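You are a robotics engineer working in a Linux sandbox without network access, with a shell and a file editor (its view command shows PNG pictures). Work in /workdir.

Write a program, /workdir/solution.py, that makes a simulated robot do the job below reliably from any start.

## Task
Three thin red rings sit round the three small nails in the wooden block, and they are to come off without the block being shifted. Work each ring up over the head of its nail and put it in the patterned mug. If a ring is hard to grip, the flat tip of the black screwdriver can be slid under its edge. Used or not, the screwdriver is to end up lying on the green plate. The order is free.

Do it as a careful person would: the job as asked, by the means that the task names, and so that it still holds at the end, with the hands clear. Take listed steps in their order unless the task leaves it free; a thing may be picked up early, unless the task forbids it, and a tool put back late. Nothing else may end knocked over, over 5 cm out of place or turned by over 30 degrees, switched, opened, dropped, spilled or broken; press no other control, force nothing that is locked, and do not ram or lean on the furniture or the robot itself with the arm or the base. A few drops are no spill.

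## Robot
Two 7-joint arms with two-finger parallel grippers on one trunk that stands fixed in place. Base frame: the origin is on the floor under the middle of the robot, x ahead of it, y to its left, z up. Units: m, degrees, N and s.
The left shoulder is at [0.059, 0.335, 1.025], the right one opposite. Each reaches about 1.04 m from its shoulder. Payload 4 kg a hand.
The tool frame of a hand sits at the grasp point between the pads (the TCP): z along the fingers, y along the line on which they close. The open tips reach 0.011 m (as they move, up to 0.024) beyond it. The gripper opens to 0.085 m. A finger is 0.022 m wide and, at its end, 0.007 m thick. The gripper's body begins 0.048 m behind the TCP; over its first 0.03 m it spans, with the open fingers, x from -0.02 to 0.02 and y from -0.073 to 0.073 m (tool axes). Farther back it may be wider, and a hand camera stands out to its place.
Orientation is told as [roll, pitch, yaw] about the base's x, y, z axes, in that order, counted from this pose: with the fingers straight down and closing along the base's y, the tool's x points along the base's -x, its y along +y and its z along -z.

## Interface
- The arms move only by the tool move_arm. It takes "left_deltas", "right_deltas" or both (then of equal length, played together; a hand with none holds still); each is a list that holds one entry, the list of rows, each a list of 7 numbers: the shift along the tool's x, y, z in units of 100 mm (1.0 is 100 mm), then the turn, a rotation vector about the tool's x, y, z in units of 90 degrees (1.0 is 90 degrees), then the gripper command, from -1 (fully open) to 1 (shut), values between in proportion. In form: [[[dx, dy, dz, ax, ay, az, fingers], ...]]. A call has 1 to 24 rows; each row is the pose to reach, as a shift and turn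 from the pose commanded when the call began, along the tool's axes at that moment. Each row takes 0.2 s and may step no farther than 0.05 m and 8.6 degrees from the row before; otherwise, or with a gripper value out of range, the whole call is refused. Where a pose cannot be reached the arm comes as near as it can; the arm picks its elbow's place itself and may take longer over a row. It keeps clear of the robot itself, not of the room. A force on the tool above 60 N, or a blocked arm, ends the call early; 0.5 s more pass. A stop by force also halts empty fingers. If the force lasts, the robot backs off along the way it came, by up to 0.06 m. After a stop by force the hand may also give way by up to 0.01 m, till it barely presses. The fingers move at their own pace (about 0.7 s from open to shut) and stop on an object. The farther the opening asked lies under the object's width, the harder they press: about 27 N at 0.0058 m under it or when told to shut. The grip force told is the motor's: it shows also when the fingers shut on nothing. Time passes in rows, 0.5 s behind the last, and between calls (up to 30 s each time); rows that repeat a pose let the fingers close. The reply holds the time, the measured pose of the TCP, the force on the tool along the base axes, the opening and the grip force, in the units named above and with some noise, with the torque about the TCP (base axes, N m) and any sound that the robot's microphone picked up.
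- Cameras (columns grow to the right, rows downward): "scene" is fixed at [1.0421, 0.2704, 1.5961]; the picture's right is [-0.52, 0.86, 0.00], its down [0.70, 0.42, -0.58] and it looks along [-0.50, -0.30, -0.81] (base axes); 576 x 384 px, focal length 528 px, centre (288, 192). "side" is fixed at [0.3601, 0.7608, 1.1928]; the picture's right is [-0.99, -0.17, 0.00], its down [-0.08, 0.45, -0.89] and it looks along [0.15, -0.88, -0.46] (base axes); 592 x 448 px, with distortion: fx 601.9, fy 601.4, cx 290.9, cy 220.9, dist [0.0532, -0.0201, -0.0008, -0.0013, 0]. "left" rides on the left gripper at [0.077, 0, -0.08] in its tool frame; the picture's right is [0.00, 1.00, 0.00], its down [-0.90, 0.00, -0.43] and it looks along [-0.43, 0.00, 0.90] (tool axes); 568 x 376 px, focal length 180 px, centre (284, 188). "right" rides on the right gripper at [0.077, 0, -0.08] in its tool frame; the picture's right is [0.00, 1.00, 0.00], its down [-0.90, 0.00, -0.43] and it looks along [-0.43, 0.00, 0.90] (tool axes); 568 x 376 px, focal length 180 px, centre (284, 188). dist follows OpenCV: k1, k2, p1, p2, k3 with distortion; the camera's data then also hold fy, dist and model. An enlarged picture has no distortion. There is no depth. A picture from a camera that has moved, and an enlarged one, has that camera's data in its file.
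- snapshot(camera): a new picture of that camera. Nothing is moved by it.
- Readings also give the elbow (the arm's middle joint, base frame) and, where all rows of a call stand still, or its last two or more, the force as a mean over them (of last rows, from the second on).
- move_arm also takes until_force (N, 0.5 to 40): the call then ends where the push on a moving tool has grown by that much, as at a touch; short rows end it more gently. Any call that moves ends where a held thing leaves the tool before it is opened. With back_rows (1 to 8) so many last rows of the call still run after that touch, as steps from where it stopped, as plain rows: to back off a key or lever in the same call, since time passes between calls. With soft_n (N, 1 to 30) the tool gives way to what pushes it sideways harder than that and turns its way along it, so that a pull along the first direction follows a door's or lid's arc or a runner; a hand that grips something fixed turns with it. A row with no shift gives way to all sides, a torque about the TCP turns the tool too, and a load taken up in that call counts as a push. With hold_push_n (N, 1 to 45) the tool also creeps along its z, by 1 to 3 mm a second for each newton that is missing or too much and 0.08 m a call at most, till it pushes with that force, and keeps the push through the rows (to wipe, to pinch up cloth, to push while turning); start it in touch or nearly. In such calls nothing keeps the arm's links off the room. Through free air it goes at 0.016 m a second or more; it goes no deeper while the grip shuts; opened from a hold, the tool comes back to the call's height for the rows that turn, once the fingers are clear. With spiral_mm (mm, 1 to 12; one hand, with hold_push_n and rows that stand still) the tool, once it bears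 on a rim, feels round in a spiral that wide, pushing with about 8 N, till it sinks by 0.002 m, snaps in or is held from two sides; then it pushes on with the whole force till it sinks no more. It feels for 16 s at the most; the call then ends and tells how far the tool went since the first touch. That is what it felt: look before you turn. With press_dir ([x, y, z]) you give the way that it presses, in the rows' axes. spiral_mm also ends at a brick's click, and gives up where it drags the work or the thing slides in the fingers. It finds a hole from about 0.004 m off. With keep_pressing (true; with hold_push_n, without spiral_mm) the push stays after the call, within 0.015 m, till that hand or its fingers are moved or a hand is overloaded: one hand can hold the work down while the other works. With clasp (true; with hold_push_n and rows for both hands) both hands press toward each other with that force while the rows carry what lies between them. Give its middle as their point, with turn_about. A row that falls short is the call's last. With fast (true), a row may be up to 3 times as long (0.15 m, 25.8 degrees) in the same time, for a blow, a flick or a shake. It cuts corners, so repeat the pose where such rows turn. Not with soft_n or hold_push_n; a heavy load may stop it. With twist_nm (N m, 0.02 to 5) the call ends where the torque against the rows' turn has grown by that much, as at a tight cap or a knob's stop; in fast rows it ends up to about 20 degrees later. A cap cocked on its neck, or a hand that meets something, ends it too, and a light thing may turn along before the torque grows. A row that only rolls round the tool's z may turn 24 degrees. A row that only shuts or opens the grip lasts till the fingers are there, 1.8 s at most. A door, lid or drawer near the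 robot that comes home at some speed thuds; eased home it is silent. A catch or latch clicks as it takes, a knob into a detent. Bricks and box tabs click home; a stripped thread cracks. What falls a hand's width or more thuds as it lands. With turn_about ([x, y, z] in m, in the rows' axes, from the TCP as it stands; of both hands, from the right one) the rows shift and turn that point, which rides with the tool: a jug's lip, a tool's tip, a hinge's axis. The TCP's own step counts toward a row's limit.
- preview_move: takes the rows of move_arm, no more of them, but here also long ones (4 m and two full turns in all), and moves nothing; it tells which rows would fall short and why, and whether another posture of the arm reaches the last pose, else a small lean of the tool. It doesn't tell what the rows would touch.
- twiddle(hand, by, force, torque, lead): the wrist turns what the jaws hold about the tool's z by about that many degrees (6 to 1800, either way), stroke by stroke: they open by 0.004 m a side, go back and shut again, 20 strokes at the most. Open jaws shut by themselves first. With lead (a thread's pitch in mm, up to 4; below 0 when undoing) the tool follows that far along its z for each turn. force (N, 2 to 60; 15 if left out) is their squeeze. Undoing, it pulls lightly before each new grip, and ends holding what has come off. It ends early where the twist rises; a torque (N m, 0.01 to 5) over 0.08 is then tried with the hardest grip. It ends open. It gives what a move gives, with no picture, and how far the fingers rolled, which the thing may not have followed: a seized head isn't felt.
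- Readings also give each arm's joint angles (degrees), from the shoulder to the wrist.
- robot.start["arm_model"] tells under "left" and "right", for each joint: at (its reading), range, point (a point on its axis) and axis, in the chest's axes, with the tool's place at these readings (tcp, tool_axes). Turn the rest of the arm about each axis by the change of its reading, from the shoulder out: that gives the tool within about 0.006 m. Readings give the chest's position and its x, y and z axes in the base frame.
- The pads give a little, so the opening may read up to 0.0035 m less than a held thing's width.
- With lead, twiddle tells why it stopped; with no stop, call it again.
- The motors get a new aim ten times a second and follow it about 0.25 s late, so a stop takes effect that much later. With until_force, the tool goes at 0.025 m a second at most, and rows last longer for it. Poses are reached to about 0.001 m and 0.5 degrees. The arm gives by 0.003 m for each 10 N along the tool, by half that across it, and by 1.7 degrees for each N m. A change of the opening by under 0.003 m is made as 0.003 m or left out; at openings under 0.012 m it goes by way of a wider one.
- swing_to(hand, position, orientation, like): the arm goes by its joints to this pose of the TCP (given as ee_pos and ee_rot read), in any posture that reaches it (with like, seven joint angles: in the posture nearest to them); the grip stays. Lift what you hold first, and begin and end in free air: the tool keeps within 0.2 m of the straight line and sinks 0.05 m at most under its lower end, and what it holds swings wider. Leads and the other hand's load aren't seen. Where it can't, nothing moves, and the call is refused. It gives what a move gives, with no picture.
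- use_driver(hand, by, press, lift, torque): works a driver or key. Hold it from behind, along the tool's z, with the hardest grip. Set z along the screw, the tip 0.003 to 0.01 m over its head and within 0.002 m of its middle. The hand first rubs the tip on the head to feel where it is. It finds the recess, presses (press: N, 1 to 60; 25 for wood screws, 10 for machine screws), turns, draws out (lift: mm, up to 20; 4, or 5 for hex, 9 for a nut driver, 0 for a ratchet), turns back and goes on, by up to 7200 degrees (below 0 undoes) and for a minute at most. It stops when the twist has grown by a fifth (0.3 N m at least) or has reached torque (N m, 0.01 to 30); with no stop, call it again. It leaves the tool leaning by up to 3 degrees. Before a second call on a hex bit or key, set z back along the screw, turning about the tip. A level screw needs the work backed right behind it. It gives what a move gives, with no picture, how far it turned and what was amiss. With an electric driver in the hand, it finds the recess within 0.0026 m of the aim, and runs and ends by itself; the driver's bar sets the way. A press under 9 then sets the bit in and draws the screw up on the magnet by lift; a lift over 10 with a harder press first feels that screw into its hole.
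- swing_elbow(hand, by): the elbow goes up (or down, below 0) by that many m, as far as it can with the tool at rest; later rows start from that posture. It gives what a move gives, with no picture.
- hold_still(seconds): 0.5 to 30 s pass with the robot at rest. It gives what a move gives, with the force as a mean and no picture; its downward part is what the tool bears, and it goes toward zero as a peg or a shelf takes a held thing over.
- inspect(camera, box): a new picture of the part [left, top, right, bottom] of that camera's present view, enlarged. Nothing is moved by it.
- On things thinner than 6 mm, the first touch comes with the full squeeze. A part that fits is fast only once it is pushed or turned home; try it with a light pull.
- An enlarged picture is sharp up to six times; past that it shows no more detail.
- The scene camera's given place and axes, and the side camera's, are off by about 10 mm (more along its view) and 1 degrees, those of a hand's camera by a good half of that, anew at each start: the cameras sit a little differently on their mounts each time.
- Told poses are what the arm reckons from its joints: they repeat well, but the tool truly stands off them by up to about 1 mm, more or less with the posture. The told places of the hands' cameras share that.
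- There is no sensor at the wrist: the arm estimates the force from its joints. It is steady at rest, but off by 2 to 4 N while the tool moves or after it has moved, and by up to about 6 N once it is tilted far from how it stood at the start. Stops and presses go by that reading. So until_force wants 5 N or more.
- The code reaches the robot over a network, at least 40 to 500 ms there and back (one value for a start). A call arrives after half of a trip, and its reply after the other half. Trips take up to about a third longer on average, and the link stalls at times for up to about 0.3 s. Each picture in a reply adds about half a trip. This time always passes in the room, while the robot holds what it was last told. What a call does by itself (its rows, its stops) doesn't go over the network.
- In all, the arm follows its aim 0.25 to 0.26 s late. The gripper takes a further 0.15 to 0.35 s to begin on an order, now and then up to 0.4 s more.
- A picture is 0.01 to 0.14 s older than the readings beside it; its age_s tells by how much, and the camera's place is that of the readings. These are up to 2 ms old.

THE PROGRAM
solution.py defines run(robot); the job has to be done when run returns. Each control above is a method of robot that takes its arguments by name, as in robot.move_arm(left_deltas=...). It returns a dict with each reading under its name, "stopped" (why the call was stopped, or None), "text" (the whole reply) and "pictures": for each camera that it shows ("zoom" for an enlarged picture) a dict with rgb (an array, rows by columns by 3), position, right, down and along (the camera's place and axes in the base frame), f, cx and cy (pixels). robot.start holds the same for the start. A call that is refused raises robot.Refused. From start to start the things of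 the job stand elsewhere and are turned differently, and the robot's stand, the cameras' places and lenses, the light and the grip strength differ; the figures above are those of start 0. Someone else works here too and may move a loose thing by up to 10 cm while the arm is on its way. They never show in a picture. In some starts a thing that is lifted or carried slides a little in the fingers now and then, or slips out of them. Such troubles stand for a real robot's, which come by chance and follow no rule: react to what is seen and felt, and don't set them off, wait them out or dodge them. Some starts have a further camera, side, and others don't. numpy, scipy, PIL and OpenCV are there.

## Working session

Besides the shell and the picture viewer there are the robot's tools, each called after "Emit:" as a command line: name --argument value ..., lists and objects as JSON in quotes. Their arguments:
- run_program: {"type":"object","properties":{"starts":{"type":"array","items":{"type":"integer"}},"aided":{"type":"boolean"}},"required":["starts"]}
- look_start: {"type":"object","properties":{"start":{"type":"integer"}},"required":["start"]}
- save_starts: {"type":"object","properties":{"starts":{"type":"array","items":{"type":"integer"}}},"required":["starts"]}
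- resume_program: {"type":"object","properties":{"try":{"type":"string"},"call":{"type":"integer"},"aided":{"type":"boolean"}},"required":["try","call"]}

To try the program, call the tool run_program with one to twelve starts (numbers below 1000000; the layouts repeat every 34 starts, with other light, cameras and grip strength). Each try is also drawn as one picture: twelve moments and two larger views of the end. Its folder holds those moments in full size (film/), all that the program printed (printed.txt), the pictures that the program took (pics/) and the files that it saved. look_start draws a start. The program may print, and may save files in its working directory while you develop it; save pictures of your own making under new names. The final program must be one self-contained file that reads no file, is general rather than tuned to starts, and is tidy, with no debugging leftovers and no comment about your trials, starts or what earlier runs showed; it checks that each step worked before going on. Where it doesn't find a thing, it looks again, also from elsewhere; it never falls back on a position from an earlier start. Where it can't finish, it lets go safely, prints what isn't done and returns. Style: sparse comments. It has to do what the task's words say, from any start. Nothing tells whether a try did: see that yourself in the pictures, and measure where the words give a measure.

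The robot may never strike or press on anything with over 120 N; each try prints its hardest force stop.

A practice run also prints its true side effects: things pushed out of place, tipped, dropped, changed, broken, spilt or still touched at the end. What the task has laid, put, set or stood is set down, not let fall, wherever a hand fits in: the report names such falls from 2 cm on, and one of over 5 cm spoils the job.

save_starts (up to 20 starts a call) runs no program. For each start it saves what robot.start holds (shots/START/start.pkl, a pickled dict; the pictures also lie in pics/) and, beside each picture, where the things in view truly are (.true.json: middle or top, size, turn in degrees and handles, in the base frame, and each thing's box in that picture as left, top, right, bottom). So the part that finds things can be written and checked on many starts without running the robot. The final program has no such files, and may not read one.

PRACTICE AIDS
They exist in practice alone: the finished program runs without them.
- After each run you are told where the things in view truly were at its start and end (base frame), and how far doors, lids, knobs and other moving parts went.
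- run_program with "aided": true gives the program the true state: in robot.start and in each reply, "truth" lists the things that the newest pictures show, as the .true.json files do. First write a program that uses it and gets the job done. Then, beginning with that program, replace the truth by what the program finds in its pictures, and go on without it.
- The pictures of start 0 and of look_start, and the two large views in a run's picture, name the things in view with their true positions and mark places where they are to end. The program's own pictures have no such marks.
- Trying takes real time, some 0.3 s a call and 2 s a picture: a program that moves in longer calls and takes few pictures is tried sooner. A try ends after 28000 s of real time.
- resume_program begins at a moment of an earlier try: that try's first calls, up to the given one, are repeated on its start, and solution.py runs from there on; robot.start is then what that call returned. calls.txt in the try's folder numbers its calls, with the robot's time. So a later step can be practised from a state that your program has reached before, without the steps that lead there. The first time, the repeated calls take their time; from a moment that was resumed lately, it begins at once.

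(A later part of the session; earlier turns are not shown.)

Emit:
run_program --starts '[2098,2099,2100,2101,2102,2103,2104,2105,2106,2107,2108,2109]'

```text
start 2098: the program ran to its end; ended at 284 s after 197 calls; force stops 0; side effects: none; picture: runs/055_start2098/film.png
truly, at the start (base frame, m): hose washer middle [0.552, 0.099, 0.749], turned -135.0 degrees; mug middle [0.744, 0.051, 0.698], turned -35.0 degrees; hose washer middle [0.608, 0.043, 0.749], turned -135.0 degrees; hose washer middle [0.665, -0.014, 0.749], turned -90.0 degrees; flat screwdriver middle [0.522, -0.073, 0.673], turned -45.0 degrees; plate middle [0.826, -0.216, 0.669], turned -141.0 degrees; first nail middle [0.552, 0.099, 0.761], slid to 0.0 (shut 0.0, open 0.022); second nail middle [0.608, 0.043, 0.761], slid to 0.0 (shut 0.0, open 0.022); blocking with nails middle [0.608, 0.043, 0.702], turned -135.0 degrees; third nail middle [0.665, -0.014, 0.761], slid to 0.0 (shut 0.0, open 0.022); kettle lid middle [0.869, 0.381, 0.873], turned to -0.0 degrees (shut 0.0, open 82.0); kettle switch middle [0.759, 0.375, 0.696], turned to 0.0 degrees (shut 0.0, open 14.0)
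truly, at the end (base frame, m): hose washer middle [0.732, 0.058, 0.673], turned -127.0 degrees; mug middle [0.743, 0.051, 0.698], turned -36.0 degrees; hose washer middle [0.732, 0.059, 0.669], turned -127.0 degrees; hose washer middle [0.734, 0.061, 0.666], turned -105.0 degrees; flat screwdriver middle [0.837, -0.204, 0.687], turned 76.0 degrees; plate middle [0.827, -0.217, 0.669], turned -141.0 degrees; first nail middle [0.551, 0.099, 0.761], slid to 0.0 (shut 0.0, open 0.022)
truly, parts that move: first nail slides from 0 (shut) to 22 (open) mm: 0 at the start, 0 to 0 on the way, 0 at the end; second nail slides from 0 (shut) to 22 (open) mm: 0 at the start, 0 to 0 on the way, -0 at the end; third nail slides from 0 (shut) to 22 (open) mm: 0 at the start, 0 to 0 on the way, -0 at the end; kettle lid turns from 0 (shut) to 82 (open) degrees: -0 at the start, -0 to -0 on the way, -0 at the end; kettle switch turns from 0 (shut) to 14 (open) degrees: 0 at the start, 0 to 0 on the way, 0 at the end; microwave time dial turns from 0 (shut) to 330 (open) degrees: -0 at the start, -0 to -0 on the way, -0 at the end
Setback: the handle is not between the fingers.

start 2099: the program ran to its end; ended at 250 s after 166 calls; force stops 0; side effects: none; picture: runs/055_start2099/film.png
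truly, at the start (base frame, m): hose washer middle [0.481, 0.028, 0.749], turned -135.0 degrees; mug middle [0.516, 0.232, 0.698], turned 59.0 degrees; hose washer middle [0.537, -0.028, 0.749], turned -135.0 degrees; hose washer middle [0.594, -0.085, 0.749], turned -90.0 degrees; flat screwdriver middle [0.464, -0.134, 0.673], turned -51.0 degrees; plate middle [0.812, -0.208, 0.669], turned 50.0 degrees; first nail middle [0.481, 0.028, 0.761], slid to 0.0 (shut 0.0, open 0.022); third nail middle [0.594, -0.085, 0.761], slid to 0.0 (shut 0.0, open 0.022); second nail middle [0.537, -0.028, 0.761], slid to 0.0 (shut 0.0, open 0.022); blocking with nails middle [0.537, -0.028, 0.702], turned -135.0 degrees; kettle lid middle [0.799, 0.31, 0.873], turned to -0.0 degrees (shut 0.0, open 82.0); kettle switch middle [0.689, 0.304, 0.696], turned to 0.0 degrees (shut 0.0, open 14.0); kettle middle [0.786, 0.285, 0.772], turned -115.0 degrees; plywood board middle [0.764, 0.057, 0.649], turned -135.0 degrees
truly, at the end (base frame, m): hose washer middle [0.507, 0.22, 0.666], turned -146.0 degrees; mug middle [0.516, 0.232, 0.698], turned 60.0 degrees; hose washer middle [0.507, 0.22, 0.669], turned -115.0 degrees; hose washer middle [0.508, 0.22, 0.673], turned -69.0 degrees; flat screwdriver middle [0.818, -0.211, 0.688], turned -16.0 degrees; plate middle [0.813, -0.206, 0.669], turned 48.0 degrees; takeout box middle [0.255, 0.622, 0.76], turned -45.0 degrees; first nail middle [0.48, 0.029, 0.761], slid to -0.0 (shut 0.0, open 0.022); third nail middle [0.594, -0.085, 0.761], slid to 0.0 (shut 0.0, open 0.022); second nail middle [0.537, -0.028, 0.761], slid to -0.0 (shut 0.0, open 0.022); kettle lid middle [0.799, 0.31, 0.873], turned to -0.0 degrees (shut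 0.0, open 82.0)
truly, parts that move: first nail slides from 0 (shut) to 22 (open) mm: 0 at the start, 0 to 0 on the way, -0 at the end; third nail slides from 0 (shut) to 22 (open) mm: 0 at the start, 0 to 0 on the way, 0 at the end; second nail slides from 0 (shut) to 22 (open) mm: 0 at the start, 0 to 0 on the way, -0 at the end; kettle lid turns from 0 (shut) to 82 (open) degrees: -0 at the start, -0 to -0 on the way, -0 at the end; kettle switch turns from 0 (shut) to 14 (open) degrees: 0 at the start, 0 to 0 on the way, 0 at the end; microwave time dial turns from 0 (shut) to 330 (open) degrees: -0 at the start, -0 to -0 on the way, -0 at the end

start 2100: the program ran to its end; ended at 188 s after 164 calls; force stops 0; side effects: none; picture: runs/055_start2100/film.png
truly, at the start (base frame, m): hose washer middle [0.445, 0.134, 0.749], turned -135.0 degrees; mug middle [0.477, 0.343, 0.698], turned 23.0 degrees; hose washer middle [0.502, 0.078, 0.749], turned -135.0 degrees; hose washer middle [0.559, 0.021, 0.749], turned -90.0 degrees; flat screwdriver middle [0.398, 0.042, 0.673], turned -38.0 degrees; plate middle [0.737, -0.168, 0.669], turned 55.0 degrees; third nail middle [0.559, 0.021, 0.761], slid to 0.0 (shut 0.0, open 0.022); second nail middle [0.502, 0.078, 0.761], slid to 0.0 (shut 0.0, open 0.022); first nail middle [0.445, 0.134, 0.761], slid to 0.0 (shut 0.0, open 0.022); blocking with nails middle [0.502, 0.078, 0.702], turned -135.0 degrees; kettle lid middle [0.763, 0.416, 0.873], turned to -0.0 degrees (shut 0.0, open 82.0); kettle switch middle [0.653, 0.41, 0.696], turned to 0.0 degrees (shut 0.0, open 14.0); kettle middle [0.751, 0.391, 0.772], turned -115.0 degrees
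truly, at the end (base frame, m): hose washer middle [0.453, 0.335, 0.671], turned 28.0 degrees; mug middle [0.476, 0.343, 0.698], turned 23.0 degrees; hose washer middle [0.447, 0.331, 0.666], turned -13.0 degrees; hose washer middle [0.462, 0.339, 0.67], turned -52.0 degrees; flat screwdriver middle [0.739, -0.173, 0.688], turned -46.0 degrees; plate middle [0.737, -0.169, 0.669], turned 56.0 degrees; first nail middle [0.445, 0.135, 0.761], slid to -0.0 (shut 0.0, open 0.022); second nail middle [0.502, 0.078, 0.761], slid to -0.0 (shut 0.0, open 0.022); kettle lid middle [0.763, 0.416, 0.873], turned to -0.0 degrees (shut 0.0, open 82.0); blocking with nails middle [0.502, 0.078, 0.702], turned -135.0 degrees; kettle switch middle [0.653, 0.41, 0.696], turned to 0.0 degrees (shut 0.0, open 14.0)
truly, parts that move: third nail slides from 0 (shut) to 22 (open) mm: 0 at the start, 0 to 0 on the way, 0 at the end; second nail slides from 0 (shut) to 22 (open) mm: 0 at the start, 0 to 0 on the way, -0 at the end; first nail slides from 0 (shut) to 22 (open) mm: 0 at the start, 0 to 0 on the way, -0 at the end; kettle lid turns from 0 (shut) to 82 (open) degrees: -0 at the start, -0 to -0 on the way, -0 at the end; kettle switch turns from 0 (shut) to 14 (open) degrees: 0 at the start, 0 to 0 on the way, 0 at the end; microwave time dial turns from 0 (shut) to 330 (open) degrees: -0 at the start, -0 to -0 on the way, -0 at the end

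start 2101: the program ran to its end; ended at 194 s after 195 calls; force stops 0; side effects: none; picture: runs/055_start2101/film.png
truly, at the start (base frame, m): hose washer middle [0.481, 0.17, 0.749], turned -135.0 degrees; mug middle [0.522, 0.356, 0.698], turned 68.0 degrees; hose washer middle [0.537, 0.113, 0.749], turned -135.0 degrees; hose washer middle [0.594, 0.057, 0.749], turned -90.0 degrees; flat screwdriver middle [0.457, -0.001, 0.673], turned -44.0 degrees; plate middle [0.788, -0.059, 0.669], turned 126.0 degrees; third nail middle [0.594, 0.057, 0.761], slid to 0.0 (shut 0.0, open 0.022); second nail middle [0.537, 0.113, 0.761], slid to 0.0 (shut 0.0, open 0.022); first nail middle [0.481, 0.17, 0.761], slid to 0.0 (shut 0.0, open 0.022); kettle lid middle [0.798, 0.451, 0.873], turned to -0.0 degrees (shut 0.0, open 82.0); blocking with nails middle [0.537, 0.113, 0.702], turned -135.0 degrees; kettle switch middle [0.689, 0.445, 0.696], turned to 0.0 degrees (shut 0.0, open 14.0); kettle middle [0.786, 0.426, 0.772], turned -115.0 degrees
truly, at the end (base frame, m): hose washer middle [0.513, 0.338, 0.666], turned -145.0 degrees; mug middle [0.522, 0.358, 0.698], turned 64.0 degrees; hose washer middle [0.516, 0.346, 0.67], turned -112.0 degrees; hose washer middle [0.519, 0.352, 0.671], turned -73.0 degrees; flat screwdriver middle [0.794, -0.061, 0.688], turned -13.0 degrees; plate middle [0.789, -0.06, 0.669], turned 126.0 degrees; first nail middle [0.481, 0.17, 0.761], slid to 0.0 (shut 0.0, open 0.022); second nail middle [0.537, 0.113, 0.761], slid to -0.0 (shut 0.0, open 0.022); blocking with nails middle [0.537, 0.113, 0.702], turned -135.0 degrees; third nail middle [0.594, 0.057, 0.761], slid to -0.0 (shut 0.0,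 open 0.022)
truly, parts that move: third nail slides from 0 (shut) to 22 (open) mm: 0 at the start, 0 to 0 on the way, -0 at the end; second nail slides from 0 (shut) to 22 (open) mm: 0 at the start, 0 to 0 on the way, -0 at the end; first nail slides from 0 (shut) to 22 (open) mm: 0 at the start, 0 to 0 on the way, 0 at the end; kettle lid turns from 0 (shut) to 82 (open) degrees: -0 at the start, -0 to -0 on the way, -0 at the end; kettle switch turns from 0 (shut) to 14 (open) degrees: 0 at the start, 0 to 0 on the way, 0 at the end; microwave time dial turns from 0 (shut) to 330 (open) degrees: -0 at the start, -0 to -0 on the way, -0 at the end

start 2102: the program ran to its end; ended at 196 s after 166 calls; force stops 0; side effects: none; picture: runs/055_start2102/film.png
truly, at the start (base frame, m): hose washer middle [0.481, 0.099, 0.749], turned -135.0 degrees; mug middle [0.678, 0.128, 0.698], turned -82.0 degrees; hose washer middle [0.537, 0.043, 0.749], turned -135.0 degrees; hose washer middle [0.594, -0.014, 0.749], turned -90.0 degrees; flat screwdriver middle [0.509, -0.085, 0.673], turned -45.0 degrees; plate middle [0.764, -0.141, 0.669], turned -135.0 degrees; first nail middle [0.481, 0.099, 0.761], slid to 0.0 (shut 0.0, open 0.022); second nail middle [0.537, 0.043, 0.761], slid to 0.0 (shut 0.0, open 0.022); third nail middle [0.594, -0.014, 0.761], slid to 0.0 (shut 0.0, open 0.022); kettle lid middle [0.799, 0.381, 0.873], turned to -0.0 degrees (shut 0.0, open 82.0); blocking with nails middle [0.537, 0.043, 0.702], turned -135.0 degrees; kettle switch middle [0.689, 0.375, 0.696], turned to 0.0 degrees (shut 0.0, open 14.0); kettle middle [0.786, 0.356, 0.772], turned -115.0 degrees
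truly, at the end (base frame, m): hose washer middle [0.676, 0.144, 0.673], turned -142.0 degrees; mug middle [0.678, 0.129, 0.698], turned -83.0 degrees; hose washer middle [0.676, 0.144, 0.666], turned -128.0 degrees; hose washer middle [0.673, 0.129, 0.668], turned -36.0 degrees; flat screwdriver middle [0.78, -0.143, 0.687], turned 0.0 degrees; plate middle [0.764, -0.141, 0.669], turned -135.0 degrees; first nail middle [0.481, 0.099, 0.761], slid to 0.0 (shut 0.0, open 0.022); second nail middle [0.537, 0.043, 0.761], slid to -0.0 (shut 0.0, open 0.022); kettle lid middle [0.798, 0.381, 0.873], turned to -0.0 degrees (shut 0.0, open 82.0)
truly, parts that move: first nail slides from 0 (shut) to 22 (open) mm: 0 at the start, 0 to 0 on the way, 0 at the end; second nail slides from 0 (shut) to 22 (open) mm: 0 at the start, 0 to 0 on the way, -0 at the end; third nail slides from 0 (shut) to 22 (open) mm: 0 at the start, 0 to 0 on the way, -0 at the end; kettle lid turns from 0 (shut) to 82 (open) degrees: -0 at the start, -0 to -0 on the way, -0 at the end; kettle switch turns from 0 (shut) to 14 (open) degrees: 0 at the start, 0 to 0 on the way, 0 at the end; microwave time dial turns from 0 (shut) to 330 (open) degrees: -0 at the start, -0 to -0 on the way, -0 at the end

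start 2103: the program ran to its end; ended at 212 s after 181 calls; force stops 0; side effects: none; picture: runs/055_start2103/film.png
truly, at the start (base frame, m): hose washer middle [0.481, 0.028, 0.749], turned -135.0 degrees; mug middle [0.538, 0.239, 0.698], turned -25.0 degrees; hose washer middle [0.537, -0.028, 0.749], turned -135.0 degrees; hose washer middle [0.594, -0.085, 0.749], turned -90.0 degrees; flat screwdriver middle [0.509, -0.155, 0.673], turned -45.0 degrees; plate middle [0.764, -0.212, 0.669], turned -135.0 degrees; first nail middle [0.481, 0.028, 0.761], slid to 0.0 (shut 0.0, open 0.022); second nail middle [0.537, -0.028, 0.761], slid to 0.0 (shut 0.0, open 0.022); third nail middle [0.594, -0.085, 0.761], slid to 0.0 (shut 0.0, open 0.022); kettle lid middle [0.799, 0.31, 0.873], turned to -0.0 degrees (shut 0.0, open 82.0); blocking with nails middle [0.537, -0.028, 0.702], turned -135.0 degrees; kettle switch middle [0.689, 0.304, 0.696], turned to 0.0 degrees (shut 0.0, open 14.0); kettle middle [0.786, 0.285, 0.772], turned -115.0 degrees
truly, at the end (base frame, m): hose washer middle [0.524, 0.245, 0.666], turned -157.0 degrees; mug middle [0.538, 0.239, 0.698], turned -25.0 degrees; hose washer middle [0.523, 0.246, 0.669], turned -107.0 degrees; hose washer middle [0.525, 0.245, 0.673], turned -65.0 degrees; flat screwdriver middle [0.775, -0.22, 0.687], turned -31.0 degrees; plate middle [0.764, -0.212, 0.669], turned -135.0 degrees; takeout box middle [0.254, 0.622, 0.76], turned -45.0 degrees; first nail middle [0.481, 0.028, 0.761], slid to 0.0 (shut 0.0, open 0.022); third nail middle [0.594, -0.085, 0.761], slid to -0.0 (shut 0.0, open 0.022); second nail middle [0.537, -0.028, 0.761], slid to -0.0 (shut 0.0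, open 0.022); kettle lid middle [0.798, 0.31, 0.873], turned to -0.0 degrees (shut 0.0, open 82.0)
truly, parts that move: first nail slides from 0 (shut) to 22 (open) mm: 0 at the start, 0 to 0 on the way, 0 at the end; second nail slides from 0 (shut) to 22 (open) mm: 0 at the start, 0 to 0 on the way, -0 at the end; third nail slides from 0 (shut) to 22 (open) mm: 0 at the start, 0 to 0 on the way, -0 at the end; kettle lid turns from 0 (shut) to 82 (open) degrees: -0 at the start, -0 to -0 on the way, -0 at the end; kettle switch turns from 0 (shut) to 14 (open) degrees: 0 at the start, 0 to 0 on the way, 0 at the end; microwave time dial turns from 0 (shut) to 330 (open) degrees: -0 at the start, -0 to -0 on the way, -0 at the end

start 2104: the program ran to its end; ended at 181 s after 169 calls; force stops 0; side effects: none; picture: runs/055_start2104/film.png
truly, at the start (base frame, m): hose washer middle [0.481, 0.17, 0.749], turned -135.0 degrees; mug middle [0.68, 0.126, 0.698], turned -46.0 degrees; hose washer middle [0.537, 0.113, 0.749], turned -135.0 degrees; hose washer middle [0.594, 0.057, 0.749], turned -90.0 degrees; flat screwdriver middle [0.458, 0.017, 0.673], turned 143.0 degrees; plate middle [0.791, -0.133, 0.669], turned 136.0 degrees; first nail middle [0.481, 0.17, 0.761], slid to 0.0 (shut 0.0, open 0.022); second nail middle [0.537, 0.113, 0.761], slid to 0.0 (shut 0.0, open 0.022); third nail middle [0.594, 0.057, 0.761], slid to 0.0 (shut 0.0, open 0.022); blocking with nails middle [0.537, 0.113, 0.702], turned -135.0 degrees; kettle lid middle [0.798, 0.451, 0.873], turned to -0.0 degrees (shut 0.0, open 82.0); kettle switch middle [0.689, 0.445, 0.696], turned to 0.0 degrees (shut 0.0, open 14.0); kettle middle [0.786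, 0.426, 0.772], turned -115.0 degrees
truly, at the end (base frame, m): hose washer middle [0.667, 0.136, 0.673], turned -131.0 degrees; mug middle [0.68, 0.126, 0.698], turned -46.0 degrees; hose washer middle [0.668, 0.136, 0.669], turned -131.0 degrees; hose washer middle [0.67, 0.137, 0.666], turned -96.0 degrees; flat screwdriver middle [0.796, -0.122, 0.687], turned 74.0 degrees; plate middle [0.791, -0.133, 0.669], turned 135.0 degrees; first nail middle [0.481, 0.17, 0.761], slid to 0.0 (shut 0.0, open 0.022); second nail middle [0.538, 0.113, 0.761], slid to 0.0 (shut 0.0, open 0.022); blocking with nails middle [0.538, 0.113, 0.702], turned -135.0 degrees; third nail middle [0.594, 0.057, 0.761], slid to 0.0 (shut 0.0, open 0.022)
truly, parts that move: first nail slides from 0 (shut) to 22 (open) mm: 0 at the start, 0 to 0 on the way, 0 at the end; second nail slides from 0 (shut) to 22 (open) mm: 0 at the start, 0 to 0 on the way, 0 at the end; third nail slides from 0 (shut) to 22 (open) mm: 0 at the start, 0 to 0 on the way, 0 at the end; kettle lid turns from 0 (shut) to 82 (open) degrees: -0 at the start, -0 to -0 on the way, -0 at the end; kettle switch turns from 0 (shut) to 14 (open) degrees: 0 at the start, 0 to 0 on the way, 0 at the end; microwave time dial turns from 0 (shut) to 330 (open) degrees: -0 at the start, -0 to -0 on the way, -0 at the end

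start 2105: the program ran to its end; ended at 203 s after 166 calls; force stops 0; side effects: none; picture: runs/055_start2105/film.png
truly, at the start (base frame, m): hose washer middle [0.481, 0.17, 0.749], turned -135.0 degrees; mug middle [0.633, 0.172, 0.698], turned -63.0 degrees; hose washer middle [0.537, 0.113, 0.749], turned -135.0 degrees; hose washer middle [0.594, 0.057, 0.749], turned -90.0 degrees; flat screwdriver middle [0.464, 0.027, 0.673], turned -57.0 degrees; plate middle [0.763, -0.097, 0.669], turned 159.0 degrees; first nail middle [0.481, 0.17, 0.761], slid to 0.0 (shut 0.0, open 0.022); second nail middle [0.537, 0.113, 0.761], slid to 0.0 (shut 0.0, open 0.022); third nail middle [0.594, 0.057, 0.761], slid to 0.0 (shut 0.0, open 0.022); blocking with nails middle [0.537, 0.113, 0.702], turned -135.0 degrees; kettle lid middle [0.798, 0.451, 0.873], turned to -0.0 degrees (shut 0.0, open 82.0); kettle switch middle [0.689, 0.445, 0.696], turned to 0.0 degrees (shut 0.0, open 14.0); kettle middle [0.786, 0.426, 0.772], turned -115.0 degrees; plywood board middle [0.764, 0.198, 0.649], turned -135.0 degrees; kettle base middle [0.799, 0.455, 0.669], turned -115.0 degrees
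truly, at the end (base frame, m): hose washer middle [0.625, 0.184, 0.673], turned -128.0 degrees; mug middle [0.633, 0.172, 0.698], turned -63.0 degrees; hose washer middle [0.626, 0.184, 0.666], turned -128.0 degrees; hose washer middle [0.627, 0.186, 0.669], turned -72.0 degrees; flat screwdriver middle [0.779, -0.1, 0.687], turned 0.0 degrees; plate middle [0.764, -0.097, 0.669], turned 160.0 degrees; first nail middle [0.481, 0.17, 0.761], slid to 0.0 (shut 0.0, open 0.022); second nail middle [0.537, 0.113, 0.761], slid to -0.0 (shut 0.0, open 0.022); blocking with nails middle [0.537, 0.113, 0.702], turned -135.0 degrees; third nail middle [0.594, 0.057, 0.761], slid to -0.0 (shut 0.0, open 0.022)
truly, parts that move: first nail slides from 0 (shut) to 22 (open) mm: 0 at the start, 0 to 0 on the way, 0 at the end; second nail slides from 0 (shut) to 22 (open) mm: 0 at the start, 0 to 0 on the way, -0 at the end; third nail slides from 0 (shut) to 22 (open) mm: 0 at the start, 0 to 0 on the way, -0 at the end; kettle lid turns from 0 (shut) to 82 (open) degrees: -0 at the start, -0 to -0 on the way, -0 at the end; kettle switch turns from 0 (shut) to 14 (open) degrees: 0 at the start, 0 to 0 on the way, 0 at the end

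start 2106: the program ran to its end; ended at 266 s after 167 calls; force stops 0; side effects: none; picture: runs/055_start2106/film.png
truly, at the start (base frame, m): hose washer middle [0.516, 0.064, 0.749], turned -135.0 degrees; mug middle [0.718, 0.048, 0.698], turned 105.0 degrees; hose washer middle [0.573, 0.007, 0.749], turned -135.0 degrees; hose washer middle [0.629, -0.049, 0.749], turned -90.0 degrees; flat screwdriver middle [0.517, -0.104, 0.673], turned -31.0 degrees; plate middle [0.815, -0.201, 0.669], turned -36.0 degrees; first nail middle [0.516, 0.064, 0.761], slid to 0.0 (shut 0.0, open 0.022); second nail middle [0.573, 0.007, 0.761], slid to 0.0 (shut 0.0, open 0.022); third nail middle [0.629, -0.049, 0.761], slid to 0.0 (shut 0.0, open 0.022); blocking with nails middle [0.573, 0.007, 0.702], turned -135.0 degrees; kettle lid middle [0.834, 0.345, 0.873], turned to -0.0 degrees (shut 0.0, open 82.0); kettle switch middle [0.724, 0.339, 0.696], turned to 0.0 degrees (shut 0.0, open 14.0); kettle middle [0.822, 0.32, 0.772], turned -115.0 degrees
truly, at the end (base frame, m): hose washer middle [0.721, 0.051, 0.669], turned 141.0 degrees; mug middle [0.718, 0.049, 0.698], turned 104.0 degrees; hose washer middle [0.732, 0.047, 0.666], turned 74.0 degrees; hose washer middle [0.716, 0.02, 0.666], turned -90.0 degrees; flat screwdriver middle [0.823, -0.186, 0.687], turned 75.0 degrees; plate middle [0.816, -0.201, 0.669], turned -35.0 degrees; first nail middle [0.516, 0.064, 0.761], slid to 0.0 (shut 0.0, open 0.022); takeout box middle [0.29, 0.658, 0.76], turned -45.0 degrees
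truly, parts that move: first nail slides from 0 (shut) to 22 (open) mm: 0 at the start, 0 to 0 on the way, 0 at the end; second nail slides from 0 (shut) to 22 (open) mm: 0 at the start, 0 to 0 on the way, -0 at the end; third nail slides from 0 (shut) to 22 (open) mm: 0 at the start, 0 to 0 on the way, -0 at the end; kettle lid turns from 0 (shut) to 82 (open) degrees: -0 at the start, -0 to -0 on the way, -0 at the end; kettle switch turns from 0 (shut) to 14 (open) degrees: 0 at the start, 0 to 0 on the way, 0 at the end; microwave time dial turns from 0 (shut) to 330 (open) degrees: -0 at the start, -0 to -0 on the way, -0 at the end

start 2107: the program ran to its end; ended at 187 s after 167 calls; force stops 0; side effects: none; picture: runs/055_start2107/film.png
truly, at the start (base frame, m): hose washer middle [0.445, 0.134, 0.749], turned -135.0 degrees; mug middle [0.677, 0.128, 0.698], turned 14.0 degrees; hose washer middle [0.502, 0.078, 0.749], turned -135.0 degrees; hose washer middle [0.559, 0.021, 0.749], turned -90.0 degrees; flat screwdriver middle [0.46, -0.003, 0.673], turned 131.0 degrees; plate middle [0.716, -0.17, 0.669], turned -12.0 degrees; first nail middle [0.445, 0.134, 0.761], slid to 0.0 (shut 0.0, open 0.022); second nail middle [0.502, 0.078, 0.761], slid to 0.0 (shut 0.0, open 0.022); third nail middle [0.559, 0.021, 0.761], slid to 0.0 (shut 0.0, open 0.022); kettle lid middle [0.763, 0.416, 0.873], turned to -0.0 degrees (shut 0.0, open 82.0); blocking with nails middle [0.502, 0.078, 0.702], turned -135.0 degrees; kettle switch middle [0.653, 0.41, 0.696], turned to 0.0 degrees (shut 0.0, open 14.0); kettle middle [0.751, 0.391, 0.772], turned -115.0 degrees
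truly, at the end (base frame, m): hose washer middle [0.662, 0.124, 0.673], turned -128.0 degrees; mug middle [0.677, 0.127, 0.698], turned 14.0 degrees; hose washer middle [0.662, 0.124, 0.669], turned -125.0 degrees; hose washer middle [0.663, 0.124, 0.666], turned -99.0 degrees; flat screwdriver middle [0.72, -0.167, 0.688], turned 58.0 degrees; plate middle [0.718, -0.17, 0.669], turned -10.0 degrees; first nail middle [0.445, 0.135, 0.761], slid to 0.0 (shut 0.0, open 0.022); second nail middle [0.502, 0.078, 0.761], slid to -0.0 (shut 0.0, open 0.022); kettle lid middle [0.763, 0.416, 0.873], turned to -0.0 degrees (shut 0.0, open 82.0); blocking with nails middle [0.502, 0.078, 0.702], turned -135.0 degrees; kettle switch middle [0.653, 0.41, 0.696], turned to 0.0 degrees (shut 0.0, open 14.0)
truly, parts that move: first nail slides from 0 (shut) to 22 (open) mm: 0 at the start, 0 to 0 on the way, 0 at the end; second nail slides from 0 (shut) to 22 (open) mm: 0 at the start, 0 to 0 on the way, -0 at the end; third nail slides from 0 (shut) to 22 (open) mm: 0 at the start, 0 to 0 on the way, -0 at the end; kettle lid turns from 0 (shut) to 82 (open) degrees: -0 at the start, -0 to -0 on the way, -0 at the end; kettle switch turns from 0 (shut) to 14 (open) degrees: 0 at the start, 0 to 0 on the way, 0 at the end; microwave time dial turns from 0 (shut) to 330 (open) degrees: -0 at the start, -0 to -0 on the way, -0 at the end

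start 2108: the program ran to its end; ended at 275 s after 209 calls; force stops 0; side effects: none; picture: runs/055_start2108/film.png
truly, at the start (base frame, m): hose washer middle [0.516, 0.134, 0.749], turned -135.0 degrees; mug middle [0.578, 0.236, 0.698], turned -143.0 degrees; hose washer middle [0.573, 0.078, 0.749], turned -135.0 degrees; hose washer middle [0.629, 0.021, 0.749], turned -90.0 degrees; flat screwdriver middle [0.476, 0.033, 0.673], turned -37.0 degrees; plate middle [0.765, -0.185, 0.669], turned 171.0 degrees; first nail middle [0.516, 0.134, 0.761], slid to 0.0 (shut 0.0, open 0.022); second nail middle [0.573, 0.078, 0.761], slid to 0.0 (shut 0.0, open 0.022); kettle lid middle [0.834, 0.416, 0.873], turned to -0.0 degrees (shut 0.0, open 82.0); third nail middle [0.629, 0.021, 0.761], slid to 0.0 (shut 0.0, open 0.022); kettle switch middle [0.724, 0.41, 0.696], turned to 0.0 degrees (shut 0.0, open 14.0); blocking with nails middle [0.573, 0.078, 0.702], turned -135.0 degrees; kettle middle [0.822, 0.391, 0.772], turned -115.0 degrees
truly, at the end (base frame, m): hose washer middle [0.59, 0.244, 0.666], turned -179.0 degrees; mug middle [0.578, 0.236, 0.698], turned -143.0 degrees; hose washer middle [0.59, 0.245, 0.669], turned -126.0 degrees; hose washer middle [0.59, 0.246, 0.673], turned -71.0 degrees; flat screwdriver middle [0.779, -0.189, 0.687], turned -14.0 degrees; plate middle [0.766, -0.185, 0.669], turned 171.0 degrees; first nail middle [0.516, 0.135, 0.761], slid to 0.0 (shut 0.0, open 0.022); second nail middle [0.573, 0.078, 0.761], slid to 0.0 (shut 0.0, open 0.022)
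truly, parts that move: first nail slides from 0 (shut) to 22 (open) mm: 0 at the start, 0 to 0 on the way, 0 at the end; second nail slides from 0 (shut) to 22 (open) mm: 0 at the start, 0 to 0 on the way, 0 at the end; kettle lid turns from 0 (shut) to 82 (open) degrees: -0 at the start, -0 to -0 on the way, -0 at the end; third nail slides from 0 (shut) to 22 (open) mm: 0 at the start, 0 to 0 on the way, -0 at the end; kettle switch turns from 0 (shut) to 14 (open) degrees: 0 at the start, 0 to 0 on the way, 0 at the end; microwave time dial turns from 0 (shut) to 330 (open) degrees: -0 at the start, -0 to -0 on the way, -0 at the end
Setback: the right arm stopped: stopped in row 5 (right hand): the held thing left the tool; the commanded pose is now the measured one.

start 2109: the program ran to its end; ended at 220 s after 165 calls; force stops 0; side effects: none; picture: runs/055_start2109/film.png
truly, at the start (base frame, m): hose washer middle [0.516, 0.064, 0.749], turned -135.0 degrees; mug middle [0.736, 0.08, 0.698], turned 12.0 degrees; hose washer middle [0.573, 0.007, 0.749], turned -135.0 degrees; hose washer middle [0.629, -0.049, 0.749], turned -90.0 degrees; flat screwdriver middle [0.419, -0.028, 0.673], turned -27.0 degrees; plate middle [0.806, -0.229, 0.669], turned 143.0 degrees; first nail middle [0.516, 0.064, 0.761], slid to 0.0 (shut 0.0, open 0.022); third nail middle [0.629, -0.049, 0.761], slid to 0.0 (shut 0.0, open 0.022); second nail middle [0.573, 0.007, 0.761], slid to 0.0 (shut 0.0, open 0.022); blocking with nails middle [0.573, 0.007, 0.702], turned -135.0 degrees; kettle lid middle [0.834, 0.345, 0.873], turned to -0.0 degrees (shut 0.0, open 82.0); kettle switch middle [0.724, 0.339, 0.696], turned to 0.0 degrees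 (shut 0.0, open 14.0); kettle middle [0.822, 0.32, 0.772], turned -115.0 degrees
truly, at the end (base frame, m): hose washer middle [0.722, 0.078, 0.673], turned -123.0 degrees; mug middle [0.736, 0.08, 0.698], turned 12.0 degrees; hose washer middle [0.722, 0.076, 0.669], turned -123.0 degrees; hose washer middle [0.723, 0.078, 0.666], turned -99.0 degrees; flat screwdriver middle [0.821, -0.231, 0.687], turned 0.0 degrees; plate middle [0.807, -0.228, 0.669], turned 142.0 degrees; first nail middle [0.516, 0.064, 0.761], slid to 0.0 (shut 0.0, open 0.022); takeout box middle [0.29, 0.658, 0.76], turned -45.0 degrees
truly, parts that move: first nail slides from 0 (shut) to 22 (open) mm: 0 at the start, 0 to 0 on the way, 0 at the end; third nail slides from 0 (shut) to 22 (open) mm: 0 at the start, 0 to 0 on the way, 0 at the end; second nail slides from 0 (shut) to 22 (open) mm: 0 at the start, 0 to 0 on the way, 0 at the end; kettle lid turns from 0 (shut) to 82 (open) degrees: -0 at the start, -0 to -0 on the way, -0 at the end; kettle switch turns from 0 (shut) to 14 (open) degrees: 0 at the start, 0 to 0 on the way, 0 at the end; microwave time dial turns from 0 (shut) to 330 (open) degrees: -0 at the start, -0 to -0 on the way, -0 at the end
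```

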